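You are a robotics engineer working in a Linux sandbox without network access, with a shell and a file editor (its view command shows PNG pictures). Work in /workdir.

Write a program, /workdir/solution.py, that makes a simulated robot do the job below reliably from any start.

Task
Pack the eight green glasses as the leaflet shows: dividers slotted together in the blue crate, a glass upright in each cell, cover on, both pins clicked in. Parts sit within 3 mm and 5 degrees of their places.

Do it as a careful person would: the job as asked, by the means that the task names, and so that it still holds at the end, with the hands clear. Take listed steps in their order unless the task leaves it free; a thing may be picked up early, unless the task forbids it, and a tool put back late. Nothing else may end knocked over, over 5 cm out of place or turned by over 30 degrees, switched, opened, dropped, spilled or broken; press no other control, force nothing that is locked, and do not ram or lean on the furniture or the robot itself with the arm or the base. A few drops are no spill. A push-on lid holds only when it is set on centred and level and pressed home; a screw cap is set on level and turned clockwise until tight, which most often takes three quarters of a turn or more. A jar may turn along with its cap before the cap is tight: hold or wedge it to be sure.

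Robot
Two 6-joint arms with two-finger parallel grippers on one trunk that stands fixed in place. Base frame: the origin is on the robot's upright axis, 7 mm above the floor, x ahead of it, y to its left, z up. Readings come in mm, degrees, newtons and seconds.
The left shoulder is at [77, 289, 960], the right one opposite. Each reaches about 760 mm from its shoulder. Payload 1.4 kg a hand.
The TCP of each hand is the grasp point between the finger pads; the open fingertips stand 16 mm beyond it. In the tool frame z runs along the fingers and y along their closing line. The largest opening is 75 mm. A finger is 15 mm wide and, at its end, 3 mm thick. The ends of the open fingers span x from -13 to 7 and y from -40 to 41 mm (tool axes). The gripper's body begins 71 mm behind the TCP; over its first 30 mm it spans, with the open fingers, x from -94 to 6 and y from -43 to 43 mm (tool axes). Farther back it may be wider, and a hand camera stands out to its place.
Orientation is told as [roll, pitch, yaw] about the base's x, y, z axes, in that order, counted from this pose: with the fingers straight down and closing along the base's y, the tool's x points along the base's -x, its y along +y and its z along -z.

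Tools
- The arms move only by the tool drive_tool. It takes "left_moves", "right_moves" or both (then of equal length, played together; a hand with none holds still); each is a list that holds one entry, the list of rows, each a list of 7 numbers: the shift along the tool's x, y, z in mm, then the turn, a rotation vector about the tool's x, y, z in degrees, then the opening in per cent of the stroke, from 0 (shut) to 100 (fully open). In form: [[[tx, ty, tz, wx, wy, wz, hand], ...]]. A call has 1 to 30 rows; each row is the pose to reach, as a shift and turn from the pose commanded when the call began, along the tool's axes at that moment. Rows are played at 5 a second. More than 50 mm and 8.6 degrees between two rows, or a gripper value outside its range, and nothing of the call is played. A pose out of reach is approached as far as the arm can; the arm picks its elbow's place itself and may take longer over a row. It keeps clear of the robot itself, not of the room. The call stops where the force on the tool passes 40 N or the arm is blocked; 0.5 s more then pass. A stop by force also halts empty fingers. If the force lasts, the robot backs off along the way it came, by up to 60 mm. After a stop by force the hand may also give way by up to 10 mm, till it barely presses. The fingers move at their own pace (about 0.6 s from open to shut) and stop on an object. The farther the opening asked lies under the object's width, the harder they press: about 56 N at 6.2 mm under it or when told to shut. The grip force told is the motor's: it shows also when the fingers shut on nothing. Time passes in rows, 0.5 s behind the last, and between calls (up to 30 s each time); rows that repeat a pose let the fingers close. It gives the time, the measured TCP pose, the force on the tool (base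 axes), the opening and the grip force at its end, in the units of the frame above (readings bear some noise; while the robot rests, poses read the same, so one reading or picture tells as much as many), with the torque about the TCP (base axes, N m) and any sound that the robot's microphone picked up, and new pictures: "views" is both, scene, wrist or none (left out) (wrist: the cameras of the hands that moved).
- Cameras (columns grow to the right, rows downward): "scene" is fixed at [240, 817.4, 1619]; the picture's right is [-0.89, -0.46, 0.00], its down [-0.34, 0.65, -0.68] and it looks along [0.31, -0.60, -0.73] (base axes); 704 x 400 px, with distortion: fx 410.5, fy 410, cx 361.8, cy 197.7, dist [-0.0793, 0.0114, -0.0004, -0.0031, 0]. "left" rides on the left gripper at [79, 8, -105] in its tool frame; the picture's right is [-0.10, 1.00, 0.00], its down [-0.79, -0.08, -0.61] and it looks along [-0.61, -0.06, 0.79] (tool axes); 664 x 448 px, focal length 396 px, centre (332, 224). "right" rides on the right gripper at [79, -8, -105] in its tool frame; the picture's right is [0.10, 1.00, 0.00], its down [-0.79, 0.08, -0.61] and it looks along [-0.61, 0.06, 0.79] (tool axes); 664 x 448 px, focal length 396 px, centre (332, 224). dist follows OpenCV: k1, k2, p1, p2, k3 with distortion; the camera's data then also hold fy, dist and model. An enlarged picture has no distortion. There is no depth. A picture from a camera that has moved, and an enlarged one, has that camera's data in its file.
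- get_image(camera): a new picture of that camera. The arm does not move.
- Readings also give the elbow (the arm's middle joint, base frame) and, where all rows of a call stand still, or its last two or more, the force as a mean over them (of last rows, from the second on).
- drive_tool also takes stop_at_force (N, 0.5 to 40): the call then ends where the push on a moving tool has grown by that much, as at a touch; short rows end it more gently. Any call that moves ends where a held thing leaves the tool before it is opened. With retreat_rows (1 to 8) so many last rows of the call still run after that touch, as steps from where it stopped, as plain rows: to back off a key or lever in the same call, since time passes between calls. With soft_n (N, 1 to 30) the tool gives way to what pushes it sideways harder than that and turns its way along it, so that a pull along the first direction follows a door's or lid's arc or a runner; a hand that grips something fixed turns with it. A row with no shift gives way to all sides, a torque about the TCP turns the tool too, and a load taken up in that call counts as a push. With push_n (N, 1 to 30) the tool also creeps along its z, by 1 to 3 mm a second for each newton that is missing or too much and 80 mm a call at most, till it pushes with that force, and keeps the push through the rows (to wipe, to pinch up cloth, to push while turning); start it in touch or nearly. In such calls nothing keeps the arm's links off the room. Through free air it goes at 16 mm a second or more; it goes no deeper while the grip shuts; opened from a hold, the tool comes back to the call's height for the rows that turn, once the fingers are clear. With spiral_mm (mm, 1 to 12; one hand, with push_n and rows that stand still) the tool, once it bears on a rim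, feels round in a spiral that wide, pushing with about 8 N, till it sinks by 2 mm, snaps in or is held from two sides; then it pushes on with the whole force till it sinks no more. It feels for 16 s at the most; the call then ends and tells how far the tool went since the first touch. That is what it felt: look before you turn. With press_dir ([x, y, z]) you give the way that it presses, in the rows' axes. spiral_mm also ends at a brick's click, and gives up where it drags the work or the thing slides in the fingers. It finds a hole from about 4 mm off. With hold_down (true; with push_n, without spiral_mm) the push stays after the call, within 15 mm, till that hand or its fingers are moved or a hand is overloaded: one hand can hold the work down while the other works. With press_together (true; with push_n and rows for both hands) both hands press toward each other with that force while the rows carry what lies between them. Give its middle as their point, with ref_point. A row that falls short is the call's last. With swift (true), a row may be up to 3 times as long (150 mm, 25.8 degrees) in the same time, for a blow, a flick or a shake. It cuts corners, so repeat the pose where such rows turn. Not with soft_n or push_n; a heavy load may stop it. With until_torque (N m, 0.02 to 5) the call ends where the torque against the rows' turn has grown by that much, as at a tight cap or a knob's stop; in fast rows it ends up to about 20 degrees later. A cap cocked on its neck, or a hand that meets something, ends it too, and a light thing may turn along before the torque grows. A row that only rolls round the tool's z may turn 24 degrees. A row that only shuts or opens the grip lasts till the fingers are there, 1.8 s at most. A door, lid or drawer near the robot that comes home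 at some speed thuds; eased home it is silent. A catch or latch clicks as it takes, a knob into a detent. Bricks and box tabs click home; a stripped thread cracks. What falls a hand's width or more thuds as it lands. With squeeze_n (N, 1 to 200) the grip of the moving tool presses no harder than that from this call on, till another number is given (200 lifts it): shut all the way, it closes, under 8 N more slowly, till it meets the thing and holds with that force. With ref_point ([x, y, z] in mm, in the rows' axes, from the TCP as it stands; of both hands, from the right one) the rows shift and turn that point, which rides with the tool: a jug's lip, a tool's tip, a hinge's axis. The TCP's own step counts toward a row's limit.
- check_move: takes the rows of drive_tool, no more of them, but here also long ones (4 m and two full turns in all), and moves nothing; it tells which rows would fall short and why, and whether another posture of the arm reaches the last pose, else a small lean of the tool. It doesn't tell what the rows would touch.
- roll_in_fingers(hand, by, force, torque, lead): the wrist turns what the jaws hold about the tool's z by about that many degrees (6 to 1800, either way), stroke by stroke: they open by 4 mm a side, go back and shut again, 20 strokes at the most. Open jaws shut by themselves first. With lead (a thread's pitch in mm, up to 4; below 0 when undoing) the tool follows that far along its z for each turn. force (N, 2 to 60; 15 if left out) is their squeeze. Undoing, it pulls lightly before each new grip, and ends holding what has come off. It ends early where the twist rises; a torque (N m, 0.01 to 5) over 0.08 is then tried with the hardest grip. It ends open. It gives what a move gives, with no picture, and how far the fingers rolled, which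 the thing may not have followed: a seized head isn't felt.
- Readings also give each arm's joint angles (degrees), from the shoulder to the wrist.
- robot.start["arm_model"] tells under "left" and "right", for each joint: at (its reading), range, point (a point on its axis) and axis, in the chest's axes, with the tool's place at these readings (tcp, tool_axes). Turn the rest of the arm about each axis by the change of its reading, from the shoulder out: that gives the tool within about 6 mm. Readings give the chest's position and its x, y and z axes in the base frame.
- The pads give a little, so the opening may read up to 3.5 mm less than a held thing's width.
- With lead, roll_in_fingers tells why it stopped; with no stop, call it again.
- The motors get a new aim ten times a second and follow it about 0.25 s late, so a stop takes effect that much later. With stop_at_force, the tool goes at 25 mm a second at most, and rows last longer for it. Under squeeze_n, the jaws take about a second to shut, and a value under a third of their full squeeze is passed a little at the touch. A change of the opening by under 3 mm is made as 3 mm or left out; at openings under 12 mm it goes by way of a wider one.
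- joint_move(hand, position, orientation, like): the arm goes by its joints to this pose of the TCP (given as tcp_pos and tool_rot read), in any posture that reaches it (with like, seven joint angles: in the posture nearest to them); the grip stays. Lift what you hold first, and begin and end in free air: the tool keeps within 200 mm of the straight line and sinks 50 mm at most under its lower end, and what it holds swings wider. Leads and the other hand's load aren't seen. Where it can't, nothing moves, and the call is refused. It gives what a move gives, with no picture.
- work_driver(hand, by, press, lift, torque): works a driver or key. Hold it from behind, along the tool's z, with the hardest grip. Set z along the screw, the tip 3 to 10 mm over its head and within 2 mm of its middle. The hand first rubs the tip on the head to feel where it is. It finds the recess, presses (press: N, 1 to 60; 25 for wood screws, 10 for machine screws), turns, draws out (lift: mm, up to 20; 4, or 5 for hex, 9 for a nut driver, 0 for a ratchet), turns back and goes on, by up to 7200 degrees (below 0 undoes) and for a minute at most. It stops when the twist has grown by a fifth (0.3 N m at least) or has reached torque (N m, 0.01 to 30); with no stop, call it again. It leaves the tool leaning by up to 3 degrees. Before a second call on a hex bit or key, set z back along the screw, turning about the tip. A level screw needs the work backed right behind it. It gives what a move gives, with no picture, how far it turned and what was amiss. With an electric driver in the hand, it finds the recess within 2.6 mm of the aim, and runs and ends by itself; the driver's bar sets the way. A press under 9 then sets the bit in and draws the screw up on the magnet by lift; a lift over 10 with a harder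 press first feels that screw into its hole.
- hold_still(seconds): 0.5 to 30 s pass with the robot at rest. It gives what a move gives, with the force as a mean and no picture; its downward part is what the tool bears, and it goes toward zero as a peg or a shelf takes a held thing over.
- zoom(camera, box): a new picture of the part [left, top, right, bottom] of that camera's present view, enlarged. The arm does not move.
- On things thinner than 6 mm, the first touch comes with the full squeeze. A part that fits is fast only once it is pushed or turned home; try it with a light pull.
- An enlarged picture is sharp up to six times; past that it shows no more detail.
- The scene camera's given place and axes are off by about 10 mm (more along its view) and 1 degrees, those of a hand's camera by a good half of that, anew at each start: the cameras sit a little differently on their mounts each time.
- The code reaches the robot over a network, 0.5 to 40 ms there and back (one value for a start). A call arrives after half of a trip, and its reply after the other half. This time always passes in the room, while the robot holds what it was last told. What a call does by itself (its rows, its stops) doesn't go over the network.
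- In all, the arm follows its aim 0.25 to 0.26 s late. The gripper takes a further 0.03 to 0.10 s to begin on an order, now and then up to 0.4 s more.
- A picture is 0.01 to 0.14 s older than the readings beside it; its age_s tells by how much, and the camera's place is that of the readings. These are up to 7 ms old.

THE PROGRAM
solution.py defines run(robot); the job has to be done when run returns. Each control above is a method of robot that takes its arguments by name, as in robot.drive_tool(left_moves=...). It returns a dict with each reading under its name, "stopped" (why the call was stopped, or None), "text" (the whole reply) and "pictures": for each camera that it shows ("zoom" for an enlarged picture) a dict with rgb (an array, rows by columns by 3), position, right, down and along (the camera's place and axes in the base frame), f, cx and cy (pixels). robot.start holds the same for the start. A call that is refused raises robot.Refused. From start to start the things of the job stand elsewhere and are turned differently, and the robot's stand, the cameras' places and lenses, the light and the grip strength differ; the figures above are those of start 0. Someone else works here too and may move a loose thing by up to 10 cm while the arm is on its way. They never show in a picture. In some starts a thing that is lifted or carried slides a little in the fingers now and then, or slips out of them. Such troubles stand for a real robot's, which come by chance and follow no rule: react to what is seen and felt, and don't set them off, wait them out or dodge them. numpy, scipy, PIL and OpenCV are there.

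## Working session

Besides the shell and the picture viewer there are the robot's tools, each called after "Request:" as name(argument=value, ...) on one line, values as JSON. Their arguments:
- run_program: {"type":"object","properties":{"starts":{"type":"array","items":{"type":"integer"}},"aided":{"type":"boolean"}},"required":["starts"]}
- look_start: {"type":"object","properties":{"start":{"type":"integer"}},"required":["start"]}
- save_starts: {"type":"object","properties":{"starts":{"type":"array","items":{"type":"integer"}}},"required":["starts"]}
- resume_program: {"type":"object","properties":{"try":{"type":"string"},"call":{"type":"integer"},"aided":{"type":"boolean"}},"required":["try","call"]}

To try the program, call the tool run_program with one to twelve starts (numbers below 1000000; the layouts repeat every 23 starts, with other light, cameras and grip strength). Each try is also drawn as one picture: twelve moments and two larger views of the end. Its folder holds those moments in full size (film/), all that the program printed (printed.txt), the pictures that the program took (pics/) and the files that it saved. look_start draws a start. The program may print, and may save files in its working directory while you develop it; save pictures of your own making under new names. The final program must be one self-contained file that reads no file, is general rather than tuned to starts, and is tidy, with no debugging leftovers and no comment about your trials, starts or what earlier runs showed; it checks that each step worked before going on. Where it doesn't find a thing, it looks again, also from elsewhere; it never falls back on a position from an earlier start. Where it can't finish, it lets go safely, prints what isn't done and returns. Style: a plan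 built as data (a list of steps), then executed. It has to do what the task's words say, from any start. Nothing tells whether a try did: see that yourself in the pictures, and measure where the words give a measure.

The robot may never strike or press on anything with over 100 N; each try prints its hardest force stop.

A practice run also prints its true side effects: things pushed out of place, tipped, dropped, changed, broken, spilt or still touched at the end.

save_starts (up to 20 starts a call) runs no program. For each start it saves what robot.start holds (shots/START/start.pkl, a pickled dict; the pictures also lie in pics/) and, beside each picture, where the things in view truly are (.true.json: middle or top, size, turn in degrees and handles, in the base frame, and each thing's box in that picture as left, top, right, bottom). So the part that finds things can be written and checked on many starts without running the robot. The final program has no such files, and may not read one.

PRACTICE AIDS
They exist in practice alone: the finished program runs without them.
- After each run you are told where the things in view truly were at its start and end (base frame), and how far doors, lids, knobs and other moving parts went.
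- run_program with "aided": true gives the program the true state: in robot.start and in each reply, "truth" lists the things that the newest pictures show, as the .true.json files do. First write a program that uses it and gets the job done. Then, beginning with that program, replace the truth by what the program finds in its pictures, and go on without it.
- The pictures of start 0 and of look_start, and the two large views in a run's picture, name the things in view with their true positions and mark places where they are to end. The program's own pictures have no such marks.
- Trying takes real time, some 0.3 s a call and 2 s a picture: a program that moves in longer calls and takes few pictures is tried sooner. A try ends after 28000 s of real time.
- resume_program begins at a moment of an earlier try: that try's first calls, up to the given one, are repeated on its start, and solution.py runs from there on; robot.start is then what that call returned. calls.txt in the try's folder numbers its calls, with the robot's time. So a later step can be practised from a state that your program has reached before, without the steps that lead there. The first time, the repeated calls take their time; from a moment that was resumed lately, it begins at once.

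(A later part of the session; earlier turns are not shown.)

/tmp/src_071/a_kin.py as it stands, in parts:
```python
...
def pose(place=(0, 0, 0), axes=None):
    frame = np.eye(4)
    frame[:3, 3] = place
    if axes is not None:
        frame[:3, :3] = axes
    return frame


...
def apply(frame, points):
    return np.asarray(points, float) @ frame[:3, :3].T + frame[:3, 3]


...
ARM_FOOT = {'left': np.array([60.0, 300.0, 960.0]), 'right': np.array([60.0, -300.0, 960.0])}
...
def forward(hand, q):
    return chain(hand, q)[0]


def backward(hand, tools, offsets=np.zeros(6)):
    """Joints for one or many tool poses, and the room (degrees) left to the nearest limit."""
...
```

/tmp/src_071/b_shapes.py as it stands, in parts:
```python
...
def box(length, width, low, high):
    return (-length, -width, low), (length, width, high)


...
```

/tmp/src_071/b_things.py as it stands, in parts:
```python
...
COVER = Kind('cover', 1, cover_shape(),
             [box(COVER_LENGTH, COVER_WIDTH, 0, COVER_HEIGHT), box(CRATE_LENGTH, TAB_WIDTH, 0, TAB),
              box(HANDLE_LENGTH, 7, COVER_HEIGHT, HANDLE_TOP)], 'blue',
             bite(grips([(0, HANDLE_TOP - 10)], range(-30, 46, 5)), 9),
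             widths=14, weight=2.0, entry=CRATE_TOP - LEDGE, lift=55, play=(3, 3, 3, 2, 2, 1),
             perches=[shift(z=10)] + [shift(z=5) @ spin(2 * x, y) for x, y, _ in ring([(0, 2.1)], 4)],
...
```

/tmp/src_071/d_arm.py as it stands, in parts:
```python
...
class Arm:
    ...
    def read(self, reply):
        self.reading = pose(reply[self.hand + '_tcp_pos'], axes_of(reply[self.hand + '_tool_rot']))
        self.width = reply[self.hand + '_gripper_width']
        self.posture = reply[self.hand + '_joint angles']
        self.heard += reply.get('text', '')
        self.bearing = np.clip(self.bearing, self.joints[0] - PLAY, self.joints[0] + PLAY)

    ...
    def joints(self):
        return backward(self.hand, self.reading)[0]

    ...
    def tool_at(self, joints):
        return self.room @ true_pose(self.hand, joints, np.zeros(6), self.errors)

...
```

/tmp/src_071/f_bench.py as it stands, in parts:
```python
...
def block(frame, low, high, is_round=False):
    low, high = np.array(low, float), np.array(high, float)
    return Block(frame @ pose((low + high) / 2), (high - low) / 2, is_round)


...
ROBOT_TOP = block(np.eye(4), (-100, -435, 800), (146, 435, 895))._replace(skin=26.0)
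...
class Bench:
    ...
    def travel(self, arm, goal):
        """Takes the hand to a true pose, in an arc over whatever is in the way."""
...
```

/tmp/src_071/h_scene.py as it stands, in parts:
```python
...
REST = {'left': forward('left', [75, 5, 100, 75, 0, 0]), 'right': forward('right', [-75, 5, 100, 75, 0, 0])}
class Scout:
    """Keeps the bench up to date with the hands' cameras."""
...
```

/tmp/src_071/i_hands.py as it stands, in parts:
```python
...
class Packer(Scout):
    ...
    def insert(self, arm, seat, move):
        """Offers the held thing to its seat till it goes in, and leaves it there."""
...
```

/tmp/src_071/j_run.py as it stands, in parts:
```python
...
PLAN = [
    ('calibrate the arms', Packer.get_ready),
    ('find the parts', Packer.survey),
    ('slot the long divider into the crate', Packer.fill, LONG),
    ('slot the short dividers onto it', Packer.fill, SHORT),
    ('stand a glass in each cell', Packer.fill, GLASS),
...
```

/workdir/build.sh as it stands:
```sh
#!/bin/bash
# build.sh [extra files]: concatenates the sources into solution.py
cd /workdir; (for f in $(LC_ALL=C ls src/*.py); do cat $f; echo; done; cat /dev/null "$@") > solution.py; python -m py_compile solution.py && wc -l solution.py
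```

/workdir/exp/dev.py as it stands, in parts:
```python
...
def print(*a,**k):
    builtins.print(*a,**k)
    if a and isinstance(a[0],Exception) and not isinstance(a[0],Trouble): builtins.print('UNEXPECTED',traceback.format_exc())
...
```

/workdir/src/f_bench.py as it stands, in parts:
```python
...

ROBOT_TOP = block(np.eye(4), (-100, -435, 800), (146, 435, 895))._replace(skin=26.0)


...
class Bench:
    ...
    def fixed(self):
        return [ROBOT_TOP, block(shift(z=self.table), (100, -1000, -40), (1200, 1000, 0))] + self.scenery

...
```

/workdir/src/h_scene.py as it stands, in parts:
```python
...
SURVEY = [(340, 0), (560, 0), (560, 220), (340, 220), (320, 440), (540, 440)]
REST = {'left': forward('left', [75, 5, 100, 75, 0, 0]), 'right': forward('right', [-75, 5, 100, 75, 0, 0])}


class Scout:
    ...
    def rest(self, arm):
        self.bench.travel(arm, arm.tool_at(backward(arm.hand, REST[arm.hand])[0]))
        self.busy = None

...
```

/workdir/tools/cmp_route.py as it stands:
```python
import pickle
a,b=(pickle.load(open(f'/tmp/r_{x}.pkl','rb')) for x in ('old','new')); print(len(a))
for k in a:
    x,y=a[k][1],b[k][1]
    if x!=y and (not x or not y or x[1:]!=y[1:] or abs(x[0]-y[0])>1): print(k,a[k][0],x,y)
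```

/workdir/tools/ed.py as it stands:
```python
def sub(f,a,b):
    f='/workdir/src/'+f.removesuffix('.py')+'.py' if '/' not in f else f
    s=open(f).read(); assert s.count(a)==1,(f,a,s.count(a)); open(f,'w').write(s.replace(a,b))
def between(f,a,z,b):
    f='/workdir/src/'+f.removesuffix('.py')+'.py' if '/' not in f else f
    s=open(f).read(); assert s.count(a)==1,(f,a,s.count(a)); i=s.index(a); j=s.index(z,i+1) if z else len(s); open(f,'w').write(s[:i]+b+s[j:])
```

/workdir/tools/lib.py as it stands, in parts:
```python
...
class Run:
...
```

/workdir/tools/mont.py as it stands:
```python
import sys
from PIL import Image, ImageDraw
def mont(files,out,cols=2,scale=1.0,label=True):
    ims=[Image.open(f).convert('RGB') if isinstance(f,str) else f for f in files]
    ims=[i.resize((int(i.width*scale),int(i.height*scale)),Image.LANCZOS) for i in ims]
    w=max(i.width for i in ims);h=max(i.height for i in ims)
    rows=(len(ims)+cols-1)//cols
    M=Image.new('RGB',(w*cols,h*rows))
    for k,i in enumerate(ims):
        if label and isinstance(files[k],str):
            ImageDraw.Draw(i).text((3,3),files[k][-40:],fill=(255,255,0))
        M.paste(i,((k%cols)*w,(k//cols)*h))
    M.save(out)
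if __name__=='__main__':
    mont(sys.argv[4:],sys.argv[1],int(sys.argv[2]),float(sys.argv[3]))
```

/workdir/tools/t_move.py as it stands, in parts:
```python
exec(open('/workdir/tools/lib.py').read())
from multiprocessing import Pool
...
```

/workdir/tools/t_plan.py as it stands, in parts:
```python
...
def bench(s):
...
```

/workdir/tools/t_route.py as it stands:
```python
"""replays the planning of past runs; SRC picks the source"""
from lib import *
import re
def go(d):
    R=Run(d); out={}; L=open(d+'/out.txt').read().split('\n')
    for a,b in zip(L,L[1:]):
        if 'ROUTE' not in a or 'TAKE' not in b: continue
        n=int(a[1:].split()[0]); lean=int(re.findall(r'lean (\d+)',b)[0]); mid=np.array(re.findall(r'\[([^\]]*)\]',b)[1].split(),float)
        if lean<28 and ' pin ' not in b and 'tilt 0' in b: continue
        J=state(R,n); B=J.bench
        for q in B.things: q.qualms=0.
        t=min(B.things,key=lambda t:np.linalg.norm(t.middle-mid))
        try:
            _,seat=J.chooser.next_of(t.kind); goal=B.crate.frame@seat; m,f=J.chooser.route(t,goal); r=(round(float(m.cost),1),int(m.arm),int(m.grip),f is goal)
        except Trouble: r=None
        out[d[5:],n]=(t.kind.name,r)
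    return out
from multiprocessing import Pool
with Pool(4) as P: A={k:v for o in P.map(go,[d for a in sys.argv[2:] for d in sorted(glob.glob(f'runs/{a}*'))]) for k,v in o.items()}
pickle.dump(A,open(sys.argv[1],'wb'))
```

View /workdir/view/a.png

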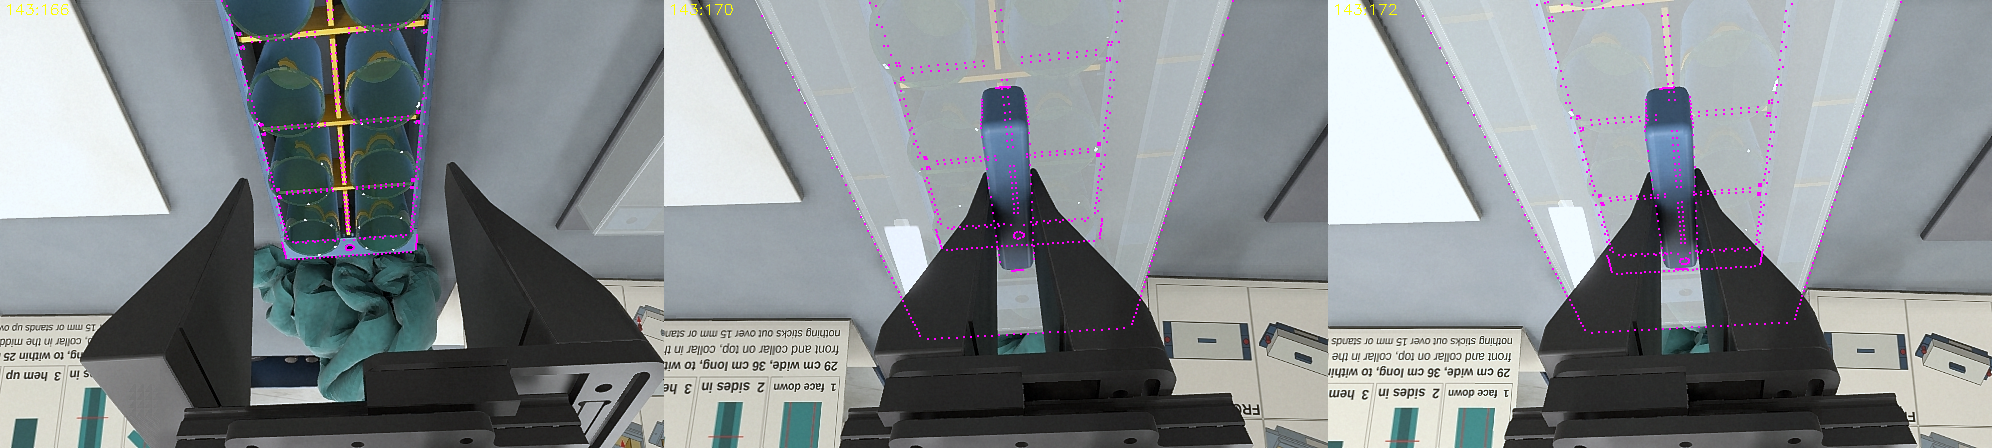

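```bash
cd /workdir && grep -n "REST\b" src/*.py exp/*.py tools/*.py | head; cat > /tmp/e.py <<'E'
import sys; sys.path.insert(0,'/workdir/tools')
from ed import *
sub('h_scene',"""REST = {'left': forward('left', [75, 5, 100, 75, 0, 0]), 'right': forward('right', [-75, 5, 100, 75, 0, 0])}
""","""REST = {'left': (75, 5, 100, 75, 0), 'right': (-75, 5, 100, 75, 0)}
""")
sub('h_scene',"""        self.bench.travel(arm, arm.tool_at(backward(arm.hand, REST[arm.hand])[0]))
""","""        roll = math.copysign(90, arm.joints[5]) if arm.held else 0  # held crosswise, a load clears the shoulder
        self.bench.travel(arm, arm.tool_at(np.array([*REST[arm.hand], roll])))
""")
sub('f_bench',"""ROBOT_TOP = block(np.eye(4), (-100, -435, 800), (146, 435, 895))._replace(skin=26.0)
""","""ROBOT = [block(np.eye(4), (-100, -435, 800), (146, 435, 895))._replace(skin=26.0),
         *(block(pose(foot), *box(60, 60, -65, 100), True) for foot in ARM_FOOT.values())]
""")
sub('f_bench',"[ROBOT_TOP, block(","[*ROBOT, block(")
E
python3 /tmp/e.py; grep -n ROBOT_TOP src/*.py; cat > exp/e143.py <<'E'
RESUME=[('071_start143',507)]
del PLAN[2:5]
_see=Scout.see_crate; ONCE=[1]
def _veiled(self,arm,picture,slack,least=0.55):
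    if arm.held and ONCE: ONCE.pop(); return False
    return _see(self,arm,picture,slack,least)
Scout.see_crate=_veiled
del PLAN[3]
E
./build.sh exp/dev.py exp/e143.py
```

```text
src/c_vision.py:43:        return sample(self.clear, self.project(points), cv2.INTER_NEAREST) > 0
src/h_scene.py:7:REST = {'left': forward('left', [75, 5, 100, 75, 0, 0]), 'right': forward('right', [-75, 5, 100, 75, 0, 0])}
src/h_scene.py:28:        self.bench.travel(arm, arm.tool_at(backward(arm.hand, REST[arm.hand])[0]))
2515 solution.py
```

Request:
resume_program(try="071_start143", call=507, aided=true)

```text
start 143: the program ran to its end; ended at 744 s after 41 calls; force stops 0; side effects: none; picture: runs/072_start143/film.png
truly, at the start (base frame, mm): blue glass crate middle [432.0, -42.0, 756.0], turned -179.0 degrees; long divider middle [445.0, 365.0, 761.0], turned -4.0 degrees; short divider middle [523.0, 402.0, 761.0], turned -4.0 degrees; short divider middle [373.0, 411.0, 761.0], turned -4.0 degrees; short divider middle [450.0, 448.0, 761.0], turned -4.0 degrees; green dessert glass middle [511.0, -257.0, 774.0], turned -92.0 degrees; green dessert glass middle [523.0, -323.0, 774.0], turned -93.0 degrees; green dessert glass middle [530.0, -423.0, 774.0], turned -69.0 degrees; green dessert glass middle [521.0, -182.0, 766.0], turned -33.0 degrees; green dessert glass middle [380.0, -335.0, 774.0], turned -144.0 degrees; green dessert glass middle [426.0, -414.0, 774.0], turned -92.0 degrees; green dessert glass middle [329.0, -223.0, 774.0], turned 68.0 degrees; green dessert glass middle [264.0, -332.0, 771.0], turned 174.0 degrees; clear crate cover middle [439.0, 269.0, 774.0], turned -4.0 degrees; red locking pin middle [366.0, -412.0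, 763.0], turned -92.0 degrees; red locking pin middle [306.0, -410.0, 763.0], turned -92.0 degrees
truly, at the end (base frame, mm): blue glass crate middle [432.0, -42.0, 756.0], turned -179.0 degrees; long divider middle [432.0, -41.0, 757.0], turned 1.0 degrees; short divider middle [496.0, -40.0, 757.0], turned -89.0 degrees; short divider middle [367.0, -43.0, 757.0], turned -89.0 degrees; short divider middle [432.0, -42.0, 757.0], turned -89.0 degrees; green dessert glass middle [400.0, -74.0, 770.0], turned -44.0 degrees; green dessert glass middle [462.0, -11.0, 770.0], turned -44.0 degrees; green dessert glass middle [528.0, -8.0, 770.0], turned -10.0 degrees; green dessert glass middle [464.0, -72.0, 770.0], turned 7.0 degrees; green dessert glass middle [336.0, -74.0, 770.0], turned -82.0 degrees; green dessert glass middle [398.0, -13.0, 770.0], turned -28.0 degrees; green dessert glass middle [335.0, -13.0, 770.0], turned -176.0 degrees; green dessert glass middle [528.0, -70.0, 770.0], turned 89.0 degrees; clear crate cover middle [431.0, -42.0, 802.0], turned 1.0 degrees; red locking pin middle [366.0, -412.0, 763.0], turned -92.0 degrees; red locking pin middle [306.0, -410.0, 763.0], turned -92.0 degrees
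```

```bash
cd /workdir; cut -c1-170 runs/072_start143/out.txt; ./build.sh exp/dev.py
```

```text
resumed 071_start143 507
[507 0s p-1] CARRY cover 1 call 507 cpu 1
[510 680s p0] ROUTE call 510 cpu 1
[512 684s p1]   fit see_crate 0.93 386 [-0.6  0.3  0.7 -0.2 -0.1 -0. ]
[512 684s p1] TAKE left cover [435.3 274.9 778.3] tilt 0 lean 10 cost 0.6 grip 8
[514 687s p2]   fit see_thing 1.00 174 [-2.  -0.9 -1.4 -0.  -0.6 -0.1]
[518 691s p3]   fit see_thing 0.99 136 [-0.2 -0.5  0.5 -0.1  0.   0.2]
[519 693s p3] take -> width 13.6 lag [ 0.1  0.1  0.3 -0.1  0.2  0.2]
[521 694s p4]   fit see_held 0.97 112 [-0.1  0.1 -0.8  0.  -0.6 -0.1]
[521 694s p4] see_held -> width 13.6 true-est [-2.  -0.9 -1.2] yaw -0.1 tilt 0/0.4
[523 698s p5]   fit see_held 0.96 111 [ 0.1 -0.  -0.1  0.1 -0.2  0.1]
[523 698s p5] see_held -> width 13.6 true-est [-1.8  0.7  0.2] yaw 0.2 tilt 1/0.7
[524 704s p5] LOCATE_CRATE right
[526 708s p6]   fit see_crate 0.90 485 [-0.3  0.7 -0.9  0.1 -0.2 -0. ]
[526 708s p6] locate_crate -> [431.3 -35.3 736.8] 1.8263990203553624
[529 719s p7]   fit see_held 0.98 114 [-0.   0.  -0.  -0.  -0.   0.1]
[529 719s p7] see_held -> width 13.6 true-est [-2.3  1.5 -0.5] yaw 0.7 tilt 0/0.5
[529 719s p7]   fit see_crate 0.35 68 [-0.2 -0.9  0.2  0.  -0.  -0. ]
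[533 724s p8]   fit see_held 0.99 115 [-0. -0.  0. -0.  0.  0.]
[533 724s p8] see_held -> width 13.6 true-est [-7.1  1.7 -0.8] yaw -0.1 tilt 0/0.1
[537 726s p9]   fit see_held 0.99 115 [ 0. -0.  0. -0. -0.  0.]
[537 726s p9] see_held -> width 13.6 true-est [-6.5  2.  -0.4] yaw -0.1 tilt 0/0.1
[539 729s p9] offer -> True (0, 0, 0) 2.3
[544 736s p10]   fit see_crate 1.00 269 [ 0.6 -0.   0.3 -0.1  0.   0.2]
[544 736s p10]   fit seat_seen 1.00 236 [-0.   0.  -0.   0.1  0.1 -0. ]
[544 736s p10]   fit seat_seen 1.00 34 [ 0.7 -0.3  0.4 -0.  -0.   0. ]
[544 736s p10] insert -> TRUE [array([-1.,  0.,  0.,  0.])]
[544 736s p10] LOCATE_CRATE left
[546 738s p11]   fit see_crate 1.00 222 [-0.7 -0.8 -0.3  0.  -0.1 -0.1]
[546 738s p11] locate_crate -> [431.  -37.1 737. ] 1.892811280101065
[548 744s p11] cpu 1
2507 solution.py
```

```bash
cd /workdir && cat > /tmp/t9.py <<'E'
exec(open('/workdir/tools/lib.py').read())
for r,ks in (('runs/072_start143',(4,5,7,8,9)),('runs/071_start143',(169,170,172,173,174,175))):
  R=Run(r)
  for k in ks:
    d=R.P[k]; t=[t for t in d['truth'] if 'cover' in t['name']][0]; c=[t for t in d['truth'] if 'blue glass' in t['name']][0]
    print(k,apply(d['tool']@d['hold'],COVER.middle),t['centre'],t['foot_top_z'],t['tilt'],c['centre'],backward('left',d['tool'])[0])
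E
python3 /tmp/t9.py
```

```text
4 [438.05 275.16 831.37] [441.0, 268.0, 827.0] [795.0, 860.0] 0 [432.0, -42.0, 756.0] [-3.86 28.52 95.61 46.4  -0.36 -0.62]
5 [398.56 -33.82 861.56] [397.0, -39.0, 857.0] [824.0, 890.0] 1 [432.0, -42.0, 756.0] [-43.05  50.33  52.19  70.23  -6.09 -44.39]
7 [400.31 -37.08 863.21] [399.0, -42.0, 859.0] [825.0, 892.0] 0 [432.0, -42.0, 756.0] [-43.29  51.74  49.26  71.92  -6.48 -45.17]
8 [431.99 -37.78 819.82] [426.0, -42.0, 815.0] [782.0, 848.0] 0 [432.0, -42.0, 756.0] [-40.99  61.61  40.66  70.71  -6.32 -42.65]
9 [430.42 -36.1  819.36] [425.0, -40.0, 815.0] [782.0, 848.0] 0 [432.0, -42.0, 756.0] [-40.96  60.65  42.6   69.76  -6.3  -42.54]
169 [439.08 274.47 831.74] [442.0, 268.0, 827.0] [794.0, 861.0] 0 [432.0, -42.0, 756.0] [-3.91 28.37 95.58 46.19 -0.23 -0.52]
170 [431.21 -33.79 863.8 ] [424.0, -37.0, 860.0] [826.0, 894.0] 1 [432.0, -42.0, 756.0] [-40.56  61.14  31.28  79.81  -5.83 -41.52]
172 [400.3  -35.67 861.29] [398.0, -42.0, 857.0] [820.0, 895.0] 2 [432.0, -42.0, 756.0] [-43.1   50.99  50.88  70.74  -6.27 -44.65]
173 [432.75 -36.73 820.52] [429.0, -42.0, 816.0] [783.0, 850.0] 0 [432.0, -42.0, 756.0] [-41.2   58.06  47.08  65.95  -7.44 -42.67]
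174 [431.79 -34.24 819.09] [429.0, -39.0, 814.0] [781.0, 847.0] 0 [432.0, -42.0, 756.0] [-41.14  57.55  48.35  65.39  -7.62 -42.56]
175 [432.03 -35.17 819.28] [429.0, -40.0, 815.0] [782.0, 848.0] 0 [432.0, -42.0, 756.0] [-41.12  57.6   48.23  65.31  -7.4  -42.48]
```

```bash
cd /workdir && (SRC=/tmp/src_071 timeout 280 python3 tools/t_route.py /tmp/r_old.pkl 062; timeout 280 python3 tools/t_route.py /tmp/r_new.pkl 062; python3 tools/cmp_route.py) 2>&1 | tail -20; cp -r src /tmp/src_073
```

```text
91
```

Request:
run_program(starts=[143,147,148,149,150,151,152,153,154,155,156,157], aided=true)

```text
start 143: the program ran to its end; ended at 962 s after 718 calls; force stops 0; side effects: none; picture: runs/073_start143/film.png
truly, at the start (base frame, mm): blue glass crate middle [432.0, -42.0, 756.0], turned -179.0 degrees; long divider middle [445.0, 365.0, 761.0], turned -4.0 degrees; short divider middle [523.0, 402.0, 761.0], turned -4.0 degrees; short divider middle [373.0, 411.0, 761.0], turned -4.0 degrees; short divider middle [450.0, 448.0, 761.0], turned -4.0 degrees; green dessert glass middle [511.0, -257.0, 774.0], turned -92.0 degrees; green dessert glass middle [523.0, -323.0, 774.0], turned -93.0 degrees; green dessert glass middle [530.0, -423.0, 774.0], turned -69.0 degrees; green dessert glass middle [521.0, -182.0, 766.0], turned -33.0 degrees; green dessert glass middle [380.0, -335.0, 774.0], turned -144.0 degrees; green dessert glass middle [426.0, -414.0, 774.0], turned -92.0 degrees; green dessert glass middle [329.0, -223.0, 774.0], turned 68.0 degrees; green dessert glass middle [264.0, -332.0, 771.0], turned 174.0 degrees; clear crate cover middle [439.0, 269.0, 774.0], turned -4.0 degrees; red locking pin middle [366.0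, -412.0, 763.0], turned -92.0 degrees; red locking pin middle [306.0, -410.0, 763.0], turned -92.0 degrees
truly, at the end (base frame, mm): blue glass crate middle [372.0, -12.0, 756.0], turned 113.0 degrees; long divider middle [372.0, -12.0, 757.0], turned -67.0 degrees; short divider middle [398.0, -70.0, 757.0], turned 23.0 degrees; short divider middle [373.0, -12.0, 757.0], turned 23.0 degrees; short divider middle [347.0, 47.0, 757.0], turned 23.0 degrees; green dessert glass middle [307.0, 64.0, 770.0], turned -80.0 degrees; green dessert glass middle [438.0, -88.0, 770.0], turned -108.0 degrees; green dessert glass middle [387.0, 28.0, 770.0], turned 9.0 degrees; green dessert glass middle [363.0, 88.0, 770.0], turned 18.0 degrees; green dessert glass middle [357.0, -54.0, 770.0], turned -81.0 degrees; green dessert glass middle [413.0, -30.0, 770.0], turned -10.0 degrees; green dessert glass middle [333.0, 6.0, 770.0], turned 109.0 degrees; green dessert glass middle [383.0, -112.0, 770.0], turned 111.0 degrees; clear crate cover middle [373.0, -12.0, 802.0], turned -67.0 degrees; red locking pin middle [312.0, 128.0, 779.0], turned 25.0 degrees; divider board middle [443.0, 335.0, 743.0], turned -94.0 degrees

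start 147: the program ran to its end; ended at 983 s after 731 calls; force stops 0; side effects: none; picture: runs/073_start147/film.png
truly, at the start (base frame, mm): blue glass crate middle [417.0, -93.0, 766.0], turned -143.0 degrees; long divider middle [504.0, 255.0, 771.0], turned -14.0 degrees; short divider middle [587.0, 278.0, 771.0], turned -14.0 degrees; short divider middle [441.0, 314.0, 771.0], turned -14.0 degrees; short divider middle [524.0, 337.0, 771.0], turned -14.0 degrees; green dessert glass middle [480.0, -365.0, 784.0], turned -106.0 degrees; green dessert glass middle [458.0, -442.0, 784.0], turned -106.0 degrees; green dessert glass middle [436.0, -519.0, 784.0], turned -106.0 degrees; green dessert glass middle [351.0, -334.0, 784.0], turned -34.0 degrees; green dessert glass middle [381.0, -420.0, 784.0], turned -106.0 degrees; green dessert glass middle [376.0, -490.0, 784.0], turned -103.0 degrees; green dessert glass middle [234.0, -397.0, 784.0], turned 160.0 degrees; green dessert glass middle [298.0, -444.0, 784.0], turned -179.0 degrees; clear crate cover middle [481.0, 162.0, 783.0], turned -14.0 degrees; red locking pin middle [155.0, -497.0, 753.0], turned -154.0 degrees; red locking pin middle [285.0, -320.0, 761.0], turned 0.0 degrees
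truly, at the end (base frame, mm): blue glass crate middle [389.0, -83.0, 766.0], turned -102.0 degrees; long divider middle [389.0, -83.0, 767.0], turned -102.0 degrees; short divider middle [376.0, -146.0, 767.0], turned -12.0 degrees; short divider middle [402.0, -20.0, 767.0], turned -12.0 degrees; short divider middle [389.0, -83.0, 767.0], turned -12.0 degrees; green dessert glass middle [399.0, -183.0, 780.0], turned 155.0 degrees; green dessert glass middle [438.0, 5.0, 780.0], turned -61.0 degrees; green dessert glass middle [380.0, 17.0, 780.0], turned -58.0 degrees; green dessert glass middle [366.0, -46.0, 780.0], turned 105.0 degrees; green dessert glass middle [425.0, -58.0, 780.0], turned -58.0 degrees; green dessert glass middle [413.0, -120.0, 780.0], turned -31.0 degrees; green dessert glass middle [340.0, -170.0, 780.0], turned 179.0 degrees; green dessert glass middle [353.0, -109.0, 780.0], turned -126.0 degrees; clear crate cover middle [388.0, -83.0, 811.0], turned -102.0 degrees; red locking pin middle [358.0, -232.0, 788.0], turned -147.0 degrees; red locking pin middle [419.0, 67.0, 788.0], turned 68.0 degrees

start 148: the program ran to its end; ended at 1019 s after 760 calls; force stops 0; side effects: none; picture: runs/073_start148/film.png
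truly, at the start (base frame, mm): blue glass crate middle [426.0, 0.0, 760.0], turned 93.0 degrees; long divider middle [392.0, 373.0, 765.0], turned 5.0 degrees; short divider middle [463.0, 422.0, 765.0], turned 5.0 degrees; short divider middle [313.0, 408.0, 765.0], turned 5.0 degrees; short divider middle [384.0, 457.0, 765.0], turned 5.0 degrees; green dessert glass middle [598.0, -220.0, 779.0], turned -45.0 degrees; green dessert glass middle [584.0, -299.0, 779.0], turned -82.0 degrees; green dessert glass middle [603.0, -384.0, 779.0], turned 93.0 degrees; green dessert glass middle [494.0, -230.0, 779.0], turned -82.0 degrees; green dessert glass middle [504.0, -309.0, 779.0], turned -82.0 degrees; green dessert glass middle [527.0, -410.0, 779.0], turned 51.0 degrees; green dessert glass middle [425.0, -287.0, 779.0], turned 10.0 degrees; green dessert glass middle [341.0, -315.0, 776.0], turned -136.0 degrees; clear crate cover middle [401.0, 277.0, 778.0], turned 5.0 degrees; red locking pin middle [456.0, -397.0, 767.0], turned -82.0 degrees; red locking pin middle [432.0, -344.0, 755.0], turned -63.0 degrees
truly, at the end (base frame, mm): blue glass crate middle [416.0, -6.0, 760.0], turned 97.0 degrees; long divider middle [416.0, -6.0, 761.0], turned -83.0 degrees; short divider middle [423.0, -69.0, 761.0], turned 7.0 degrees; short divider middle [409.0, 58.0, 761.0], turned 7.0 degrees; short divider middle [416.0, -6.0, 761.0], turned 6.0 degrees; green dessert glass middle [442.0, 30.0, 775.0], turned 2.0 degrees; green dessert glass middle [449.0, -33.0, 775.0], turned -32.0 degrees; green dessert glass middle [375.0, 86.0, 775.0], turned 149.0 degrees; green dessert glass middle [383.0, 24.0, 775.0], turned -38.0 degrees; green dessert glass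 middle [456.0, -98.0, 775.0], turned -35.0 degrees; green dessert glass middle [389.0, -41.0, 775.0], turned 111.0 degrees; green dessert glass middle [437.0, 93.0, 775.0], turned -35.0 degrees; green dessert glass middle [398.0, -104.0, 775.0], turned -8.0 degrees; clear crate cover middle [416.0, -5.0, 806.0], turned -84.0 degrees; red locking pin middle [433.0, -157.0, 783.0], turned -180.0 degrees; red locking pin middle [399.0, 146.0, 783.0], turned 85.0 degrees

start 149: the program ran to its end; ended at 1003 s after 734 calls; force stops 0; side effects: none; picture: runs/073_start149/film.png
truly, at the start (base frame, mm): blue glass crate middle [513.0, 107.0, 772.0], turned 171.0 degrees; long divider middle [441.0, 444.0, 777.0], turned 16.0 degrees; short divider middle [501.0, 505.0, 777.0], turned 16.0 degrees; short divider middle [357.0, 463.0, 777.0], turned 16.0 degrees; short divider middle [418.0, 524.0, 777.0], turned 16.0 degrees; green dessert glass middle [597.0, -62.0, 782.0], turned -62.0 degrees; green dessert glass middle [683.0, -255.0, 790.0], turned -80.0 degrees; green dessert glass middle [727.0, -116.0, 787.0], turned -147.0 degrees; green dessert glass middle [594.0, -143.0, 790.0], turned -78.0 degrees; green dessert glass middle [611.0, -221.0, 790.0], turned -78.0 degrees; green dessert glass middle [457.0, -275.0, 788.0], turned 90.0 degrees; green dessert glass middle [456.0, -166.0, 790.0], turned 14.0 degrees; green dessert glass middle [532.0, -238.0, 790.0], turned -78.0 degrees; clear crate cover middle [468.0, 352.0, 789.0], turned 16.0 degrees; red locking pin middle [514.0, -143.0, 767.0], turned -23.0 degrees; red locking pin middle [469.0, -363.0, 759.0], turned -146.0 degrees
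truly, at the end (base frame, mm): blue glass crate middle [426.0, 61.0, 772.0], turned 96.0 degrees; long divider middle [426.0, 61.0, 773.0], turned -84.0 degrees; short divider middle [419.0, 124.0, 773.0], turned 6.0 degrees; green dessert glass middle [453.0, 95.0, 786.0], turned -42.0 degrees; green dessert glass middle [386.0, 152.0, 786.0], turned -29.0 degrees; green dessert glass middle [447.0, 159.0, 786.0], turned -99.0 degrees; green dessert glass middle [458.0, 31.0, 786.0], turned -36.0 degrees; green dessert glass middle [407.0, -38.0, 786.0], turned 39.0 degrees; green dessert glass middle [466.0, -31.0, 786.0], turned -44.0 degrees; clear crate cover middle [426.0, 61.0, 817.0], turned -84.0 degrees; red locking pin middle [442.0, -91.0, 794.0], turned -93.0 degrees; red locking pin middle [410.0, 212.0, 794.0], turned 149.0 degrees; divider board middle [449.0, 415.0, 759.0], turned -74.0 degrees

start 150: the program ran to its end; ended at 999 s after 739 calls; force stops 0; side effects: none; picture: runs/073_start150/film.png
truly, at the start (base frame, mm): blue glass crate middle [491.0, 45.0, 758.0], turned -96.0 degrees; long divider middle [516.0, 406.0, 763.0], turned -5.0 degrees; short divider middle [595.0, 441.0, 763.0], turned -5.0 degrees; short divider middle [445.0, 455.0, 763.0], turned -5.0 degrees; short divider middle [524.0, 490.0, 763.0], turned -5.0 degrees; green dessert glass middle [529.0, -191.0, 776.0], turned -40.0 degrees; green dessert glass middle [501.0, -287.0, 776.0], turned -97.0 degrees; green dessert glass middle [512.0, -366.0, 776.0], turned 43.0 degrees; green dessert glass middle [431.0, -197.0, 776.0], turned -97.0 degrees; green dessert glass middle [422.0, -277.0, 776.0], turned -97.0 degrees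; green dessert glass middle [412.0, -356.0, 776.0], turned -97.0 degrees; green dessert glass middle [322.0, -149.0, 776.0], turned 35.0 degrees; green dessert glass middle [323.0, -286.0, 776.0], turned -62.0 degrees; clear crate cover middle [507.0, 311.0, 776.0], turned -5.0 degrees; red locking pin middle [352.0, -349.0, 765.0], turned -97.0 degrees; red locking pin middle [264.0, -354.0, 753.0], turned -115.0 degrees
truly, at the end (base frame, mm): blue glass crate middle [492.0, 45.0, 758.0], turned -96.0 degrees; long divider middle [491.0, 45.0, 759.0], turned -96.0 degrees; short divider middle [485.0, -19.0, 759.0], turned -6.0 degrees; short divider middle [491.0, 45.0, 759.0], turned -6.0 degrees; short divider middle [498.0, 109.0, 759.0], turned -6.0 degrees; green dessert glass middle [471.0, 143.0, 772.0], turned -14.0 degrees; green dessert glass middle [466.0, 81.0, 772.0], turned -65.0 degrees; green dessert glass middle [524.0, 74.0, 772.0], turned 77.0 degrees; green dessert glass middle [517.0, 10.0, 772.0], turned -80.0 degrees; green dessert glass middle [512.0, -53.0, 772.0], turned -69.0 degrees; green dessert glass middle [458.0, 16.0, 772.0], turned -58.0 degrees; green dessert glass middle [530.0, 137.0, 772.0], turned 50.0 degrees; green dessert glass middle [452.0, -47.0, 772.0], turned -50.0 degrees; clear crate cover middle [491.0, 45.0, 804.0], turned -95.0 degrees; red locking pin middle [477.0, -107.0, 781.0], turned -174.0 degrees; red locking pin middle [506.0, 197.0, 781.0], turned 93.0 degrees

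start 151: the program ran to its end; ended at 1016 s after 749 calls; force stops 0; side effects: none; picture: runs/073_start151/film.png
truly, at the start (base frame, mm): blue glass crate middle [484.0, 236.0, 765.0], turned 149.0 degrees; long divider middle [420.0, 583.0, 770.0], turned 15.0 degrees; short divider middle [336.0, 605.0, 770.0], turned 15.0 degrees; short divider middle [398.0, 665.0, 770.0], turned 15.0 degrees; green dessert glass middle [596.0, 2.0, 783.0], turned -79.0 degrees; green dessert glass middle [632.0, -68.0, 783.0], turned 55.0 degrees; green dessert glass middle [627.0, -155.0, 783.0], turned -79.0 degrees; green dessert glass middle [526.0, 10.0, 783.0], turned 27.0 degrees; green dessert glass middle [551.0, -87.0, 783.0], turned 21.0 degrees; green dessert glass middle [549.0, -171.0, 783.0], turned -79.0 degrees; green dessert glass middle [410.0, 1.0, 783.0], turned 38.0 degrees; green dessert glass middle [433.0, -93.0, 783.0], turned -170.0 degrees; clear crate cover middle [444.0, 490.0, 782.0], turned 15.0 degrees; red locking pin middle [395.0, -195.0, 753.0], turned 130.0 degrees; red locking pin middle [431.0, -194.0, 772.0], turned -79.0 degrees; divider board middle [427.0, 554.0, 752.0], turned -75.0 degrees
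truly, at the end (base frame, mm): blue glass crate middle [375.0, 211.0, 765.0], turned 102.0 degrees; long divider middle [375.0, 211.0, 766.0], turned -78.0 degrees; short divider middle [389.0, 149.0, 766.0], turned 12.0 degrees; short divider middle [375.0, 211.0, 766.0], turned 12.0 degrees; green dessert glass middle [410.0, 186.0, 779.0], turned -51.0 degrees; green dessert glass middle [339.0, 235.0, 779.0], turned 96.0 degrees; green dessert glass middle [425.0, 124.0, 779.0], turned -37.0 degrees; green dessert glass middle [398.0, 249.0, 779.0], turned 34.0 degrees; green dessert glass middle [353.0, 175.0, 779.0], turned 53.0 degrees; green dessert glass middle [366.0, 111.0, 779.0], turned -44.0 degrees; green dessert glass middle [325.0, 300.0, 779.0], turned 130.0 degrees; green dessert glass middle [383.0, 311.0, 779.0], turned -154.0 degrees; clear crate cover middle [375.0, 211.0, 810.0], turned -78.0 degrees; red locking pin middle [408.0, 62.0, 787.0], turned -58.0 degrees; red locking pin middle [343.0, 360.0, 787.0], turned -79.0 degrees; divider board middle [427.0, 554.0, 752.0], turned -75.0 degrees

start 152: the program ran to its end; ended at 1031 s after 778 calls; force stops 0; side effects: none; picture: runs/073_start152/film.png
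truly, at the start (base frame, mm): blue glass crate middle [425.0, 174.0, 754.0], turned 117.0 degrees; long divider middle [403.0, 535.0, 759.0], turned 12.0 degrees; short divider middle [468.0, 592.0, 759.0], turned 12.0 degrees; short divider middle [321.0, 561.0, 759.0], turned 12.0 degrees; short divider middle [386.0, 617.0, 759.0], turned 12.0 degrees; green dessert glass middle [614.0, -34.0, 772.0], turned -77.0 degrees; green dessert glass middle [632.0, -112.0, 772.0], turned -77.0 degrees; green dessert glass middle [650.0, -190.0, 772.0], turned -77.0 degrees; green dessert glass middle [536.0, -53.0, 772.0], turned -77.0 degrees; green dessert glass middle [554.0, -131.0, 772.0], turned -77.0 degrees; green dessert glass middle [572.0, -208.0, 772.0], turned -77.0 degrees; green dessert glass middle [458.0, -71.0, 772.0], turned -77.0 degrees; green dessert glass middle [386.0, -127.0, 769.0], turned -156.0 degrees; clear crate cover middle [423.0, 441.0, 771.0], turned 12.0 degrees; red locking pin middle [525.0, -246.0, 748.0], turned -71.0 degrees; red locking pin middle [481.0, -140.0, 748.0], turned 155.0 degrees
truly, at the end (base frame, mm): blue glass crate middle [425.0, 174.0, 754.0], turned 117.0 degrees; long divider middle [425.0, 174.0, 755.0], turned -63.0 degrees; short divider middle [454.0, 116.0, 755.0], turned 27.0 degrees; short divider middle [396.0, 230.0, 755.0], turned 27.0 degrees; short divider middle [424.0, 173.0, 755.0], turned 27.0 degrees; green dessert glass middle [464.0, 161.0, 768.0], turned -44.0 degrees; green dessert glass middle [383.0, 186.0, 768.0], turned -26.0 degrees; green dessert glass middle [495.0, 104.0, 768.0], turned -30.0 degrees; green dessert glass middle [436.0, 218.0, 768.0], turned -53.0 degrees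; green dessert glass middle [412.0, 132.0, 768.0], turned -32.0 degrees; green dessert glass middle [442.0, 77.0, 768.0], turned -18.0 degrees; green dessert glass middle [410.0, 270.0, 768.0], turned -48.0 degrees; green dessert glass middle [358.0, 243.0, 768.0], turned -133.0 degrees; clear crate cover middle [425.0, 173.0, 799.0], turned -63.0 degrees; red locking pin middle [494.0, 38.0, 776.0], turned -82.0 degrees; red locking pin middle [356.0, 310.0, 776.0], turned 88.0 degrees

start 153: the program ran to its end; ended at 406 s after 249 calls; force stops 0; side effects: none; picture: runs/073_start153/film.png
truly, at the start (base frame, mm): blue glass crate middle [537.0, -241.0, 758.0], turned 144.0 degrees; long divider middle [614.0, 148.0, 763.0], turned -13.0 degrees; short divider middle [697.0, 172.0, 763.0], turned -13.0 degrees; short divider middle [550.0, 206.0, 763.0], turned -13.0 degrees; short divider middle [633.0, 230.0, 763.0], turned -13.0 degrees; green dessert glass middle [586.0, -461.0, 776.0], turned -103.0 degrees; green dessert glass middle [568.0, -539.0, 776.0], turned -103.0 degrees; green dessert glass middle [409.0, -368.0, 773.0], turned -98.0 degrees; green dessert glass middle [515.0, -431.0, 776.0], turned -157.0 degrees; green dessert glass middle [490.0, -520.0, 776.0], turned -103.0 degrees; green dessert glass middle [471.0, -598.0, 776.0], turned -103.0 degrees; green dessert glass middle [316.0, -545.0, 773.0], turned -78.0 degrees; green dessert glass middle [412.0, -502.0, 776.0], turned -103.0 degrees; clear crate cover middle [592.0, 54.0, 775.0], turned -13.0 degrees; red locking pin middle [310.0, -481.0, 745.0], turned 16.0 degrees; glass board middle [475.0, -517.0, 747.0], turned -103.0 degrees
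truly, at the end (base frame, mm): blue glass crate middle [506.0, -179.0, 758.0], turned -149.0 degrees; long divider middle [506.0, -179.0, 759.0], turned 31.0 degrees; short divider middle [697.0, 172.0, 763.0], turned -13.0 degrees; short divider middle [451.0, -211.0, 759.0], turned -59.0 degrees; short divider middle [506.0, -179.0, 759.0], turned -59.0 degrees; green dessert glass middle [586.0, -461.0, 776.0], turned -103.0 degrees; green dessert glass middle [568.0, -539.0, 776.0], turned -103.0 degrees; green dessert glass middle [409.0, -368.0, 773.0], turned -98.0 degrees; green dessert glass middle [515.0, -431.0, 776.0], turned -157.0 degrees; green dessert glass middle [490.0, -520.0, 776.0], turned -103.0 degrees; green dessert glass middle [471.0, -598.0, 776.0], turned -103.0 degrees; green dessert glass middle [316.0, -545.0, 773.0], turned -78.0 degrees; green dessert glass middle [412.0, -502.0, 776.0], turned -103.0 degrees; clear crate cover middle [592.0, 54.0, 775.0], turned -13.0 degrees; red locking pin middle [310.0, -481.0, 745.0], turned 16.0 degrees; glass board middle [475.0, -517.0, 747.0], turned -103.0 degrees

start 154: the program ran to its end; ended at 1044 s after 788 calls; force stops 0; side effects: none; picture: runs/073_start154/film.png
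truly, at the start (base frame, mm): blue glass crate middle [422.0, 202.0, 759.0], turned -33.0 degrees; long divider middle [364.0, 566.0, 764.0], turned 17.0 degrees; short divider middle [423.0, 629.0, 764.0], turned 17.0 degrees; short divider middle [280.0, 584.0, 764.0], turned 17.0 degrees; short divider middle [339.0, 647.0, 764.0], turned 17.0 degrees; green dessert glass middle [595.0, -14.0, 777.0], turned -82.0 degrees; green dessert glass middle [606.0, -93.0, 777.0], turned -82.0 degrees; green dessert glass middle [639.0, -161.0, 777.0], turned -95.0 degrees; green dessert glass middle [516.0, -26.0, 777.0], turned -82.0 degrees; green dessert glass middle [527.0, -105.0, 777.0], turned -82.0 degrees; green dessert glass middle [375.0, -65.0, 777.0], turned 0.0 degrees; green dessert glass middle [437.0, -37.0, 777.0], turned -82.0 degrees; green dessert glass middle [402.0, -169.0, 777.0], turned 7.0 degrees; clear crate cover middle [393.0, 475.0, 777.0], turned 17.0 degrees; red locking pin middle [480.0, -193.0, 766.0], turned -82.0 degrees; red locking pin middle [577.0, -181.0, 754.0], turned -75.0 degrees
truly, at the end (base frame, mm): blue glass crate middle [359.0, 175.0, 759.0], turned -79.0 degrees; long divider middle [359.0, 175.0, 760.0], turned -79.0 degrees; short divider middle [372.0, 112.0, 760.0], turned 11.0 degrees; short divider middle [346.0, 237.0, 760.0], turned 11.0 degrees; short divider middle [359.0, 175.0, 760.0], turned 11.0 degrees; green dessert glass middle [323.0, 200.0, 773.0], turned -52.0 degrees; green dessert glass middle [395.0, 150.0, 773.0], turned -46.0 degrees; green dessert glass middle [382.0, 212.0, 773.0], turned -53.0 degrees; green dessert glass middle [407.0, 86.0, 773.0], turned -57.0 degrees; green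 dessert glass middle [336.0, 138.0, 773.0], turned -48.0 degrees; green dessert glass middle [310.0, 263.0, 773.0], turned 113.0 degrees; green dessert glass middle [370.0, 274.0, 773.0], turned -72.0 degrees; green dessert glass middle [348.0, 75.0, 773.0], turned 41.0 degrees; clear crate cover middle [359.0, 175.0, 805.0], turned -79.0 degrees; red locking pin middle [329.0, 324.0, 782.0], turned -94.0 degrees; red locking pin middle [388.0, 25.0, 782.0], turned -77.0 degrees

start 155: the program ran to its end; ended at 979 s after 705 calls; force stops 0; side effects: none; picture: runs/073_start155/film.png
truly, at the start (base frame, mm): blue glass crate middle [482.0, -47.0, 769.0], turned 129.0 degrees; long divider middle [494.0, 349.0, 774.0], turned 0.0 degrees; short divider middle [569.0, 390.0, 774.0], turned 0.0 degrees; short divider middle [419.0, 391.0, 774.0], turned 0.0 degrees; short divider middle [494.0, 433.0, 774.0], turned 0.0 degrees; green dessert glass middle [620.0, -284.0, 787.0], turned -72.0 degrees; green dessert glass middle [626.0, -352.0, 787.0], turned -83.0 degrees; green dessert glass middle [652.0, -429.0, 787.0], turned -116.0 degrees; green dessert glass middle [537.0, -282.0, 787.0], turned -83.0 degrees; green dessert glass middle [546.0, -362.0, 787.0], turned -83.0 degrees; green dessert glass middle [556.0, -441.0, 787.0], turned -83.0 degrees; green dessert glass middle [419.0, -301.0, 787.0], turned 89.0 degrees; green dessert glass middle [467.0, -371.0, 787.0], turned -83.0 degrees; clear crate cover middle [493.0, 253.0, 787.0], turned 0.0 degrees; red locking pin middle [501.0, -424.0, 764.0], turned 135.0 degrees; red locking pin middle [402.0, -416.0, 764.0], turned 169.0 degrees
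truly, at the end (base frame, mm): blue glass crate middle [425.0, -39.0, 769.0], turned 90.0 degrees; long divider middle [425.0, -39.0, 770.0], turned -90.0 degrees; short divider middle [424.0, -103.0, 770.0], turned 0.0 degrees; short divider middle [425.0, -39.0, 770.0], turned 0.0 degrees; green dessert glass middle [456.0, -8.0, 783.0], turned -33.0 degrees; green dessert glass middle [396.0, 56.0, 783.0], turned -32.0 degrees; green dessert glass middle [455.0, 56.0, 783.0], turned -62.0 degrees; green dessert glass middle [395.0, -71.0, 783.0], turned -45.0 degrees; green dessert glass middle [396.0, -7.0, 783.0], turned -44.0 degrees; green dessert glass middle [455.0, -71.0, 783.0], turned -31.0 degrees; green dessert glass middle [394.0, -134.0, 783.0], turned 42.0 degrees; green dessert glass middle [455.0, -135.0, 783.0], turned -118.0 degrees; clear crate cover middle [425.0, -40.0, 815.0], turned -90.0 degrees; red locking pin middle [425.0, 113.0, 792.0], turned 81.0 degrees; red locking pin middle [424.0, -192.0, 792.0], turned 171.0 degrees

start 156: the program ran to its end; ended at 804 s after 567 calls; force stops 0; side effects: none; picture: runs/073_start156/film.png
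truly, at the start (base frame, mm): blue glass crate middle [463.0, 153.0, 760.0], turned -1.0 degrees; long divider middle [381.0, 513.0, 765.0], turned 15.0 degrees; short divider middle [442.0, 573.0, 765.0], turned 15.0 degrees; short divider middle [297.0, 534.0, 765.0], turned 15.0 degrees; short divider middle [359.0, 594.0, 765.0], turned 15.0 degrees; green dessert glass middle [624.0, 0.0, 774.0], turned 0.0 degrees; green dessert glass middle [631.0, -138.0, 778.0], turned -78.0 degrees; green dessert glass middle [705.0, -216.0, 775.0], turned 47.0 degrees; green dessert glass middle [524.0, -61.0, 778.0], turned 179.0 degrees; green dessert glass middle [560.0, -139.0, 778.0], turned 123.0 degrees; green dessert glass middle [593.0, -244.0, 778.0], turned 31.0 degrees; green dessert glass middle [390.0, -53.0, 774.0], turned -154.0 degrees; green dessert glass middle [475.0, -172.0, 778.0], turned -78.0 degrees; clear crate cover middle [405.0, 420.0, 777.0], turned 15.0 degrees; red locking pin middle [426.0, -116.0, 754.0], turned 119.0 degrees; red locking pin middle [434.0, -222.0, 754.0], turned -67.0 degrees
truly, at the end (base frame, mm): blue glass crate middle [445.0, 147.0, 760.0], turned -65.0 degrees; long divider middle [445.0, 146.0, 761.0], turned -66.0 degrees; short divider middle [471.0, 88.0, 761.0], turned 24.0 degrees; short divider middle [444.0, 147.0, 761.0], turned 24.0 degrees; short divider middle [418.0, 204.0, 761.0], turned 24.0 degrees; green dessert glass middle [459.0, 188.0, 774.0], turned 23.0 degrees; green dessert glass middle [511.0, 71.0, 774.0], turned -31.0 degrees; green dessert glass middle [835.0, -113.0, 759.0], turned 58.0 degrees; green dessert glass middle [433.0, 246.0, 774.0], turned -159.0 degrees; green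 dessert glass middle [430.0, 104.0, 774.0], turned 173.0 degrees; green dessert glass middle [405.0, 164.0, 774.0], turned 91.0 degrees; green dessert glass middle [378.0, 222.0, 774.0], turned -9.0 degrees; green dessert glass middle [456.0, 47.0, 774.0], turned -28.0 degrees; clear crate cover middle [405.0, 420.0, 777.0], turned 15.0 degrees; red locking pin middle [434.0, -222.0, 755.0], turned -67.0 degrees; divider board middle [388.0, 484.0, 747.0], turned -75.0 degrees

start 157: the program ran to its end; ended at 1133 s after 861 calls; force stops 0; side effects: none; picture: runs/073_start157/film.png
truly, at the start (base frame, mm): blue glass crate middle [427.0, 33.0, 756.0], turned -177.0 degrees; long divider middle [444.0, 381.0, 761.0], turned 6.0 degrees; short divider middle [514.0, 431.0, 761.0], turned 6.0 degrees; short divider middle [365.0, 415.0, 761.0], turned 6.0 degrees; short divider middle [435.0, 465.0, 761.0], turned 6.0 degrees; green dessert glass middle [575.0, -231.0, 774.0], turned -167.0 degrees; green dessert glass middle [557.0, -156.0, 766.0], turned 12.0 degrees; green dessert glass middle [575.0, -399.0, 774.0], turned 107.0 degrees; green dessert glass middle [478.0, -223.0, 774.0], turned 128.0 degrees; green dessert glass middle [478.0, -316.0, 774.0], turned -87.0 degrees; green dessert glass middle [482.0, -396.0, 774.0], turned -87.0 degrees; green dessert glass middle [332.0, -185.0, 771.0], turned 61.0 degrees; green dessert glass middle [360.0, -312.0, 774.0], turned -81.0 degrees; clear crate cover middle [454.0, 286.0, 774.0], turned 6.0 degrees; red locking pin middle [331.0, -258.0, 751.0], turned -132.0 degrees; red locking pin middle [264.0, -402.0, 743.0], turned -164.0 degrees
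truly, at the end (base frame, mm): blue glass crate middle [423.0, 23.0, 756.0], turned 96.0 degrees; long divider middle [423.0, 23.0, 757.0], turned -84.0 degrees; short divider middle [416.0, 86.0, 757.0], turned 6.0 degrees; short divider middle [422.0, 23.0, 757.0], turned 5.0 degrees; green dessert glass middle [449.0, 58.0, 770.0], turned -133.0 degrees; green dessert glass middle [456.0, -6.0, 770.0], turned 40.0 degrees; green dessert glass middle [442.0, 120.0, 770.0], turned 160.0 degrees; green dessert glass middle [461.0, -70.0, 770.0], turned 162.0 degrees; green dessert glass middle [390.0, 52.0, 770.0], turned -45.0 degrees; green dessert glass middle [395.0, -12.0, 770.0], turned -32.0 degrees; green dessert glass middle [383.0, 115.0, 770.0], turned 108.0 degrees; green dessert glass middle [403.0, -76.0, 770.0], turned -116.0 degrees; clear crate cover middle [423.0, 22.0, 802.0], turned -84.0 degrees; red locking pin middle [437.0, -129.0, 779.0], turned -46.0 degrees; red locking pin middle [408.0, 174.0, 779.0], turned 141.0 degrees; divider board middle [447.0, 351.0, 743.0], turned -84.0 degrees
```

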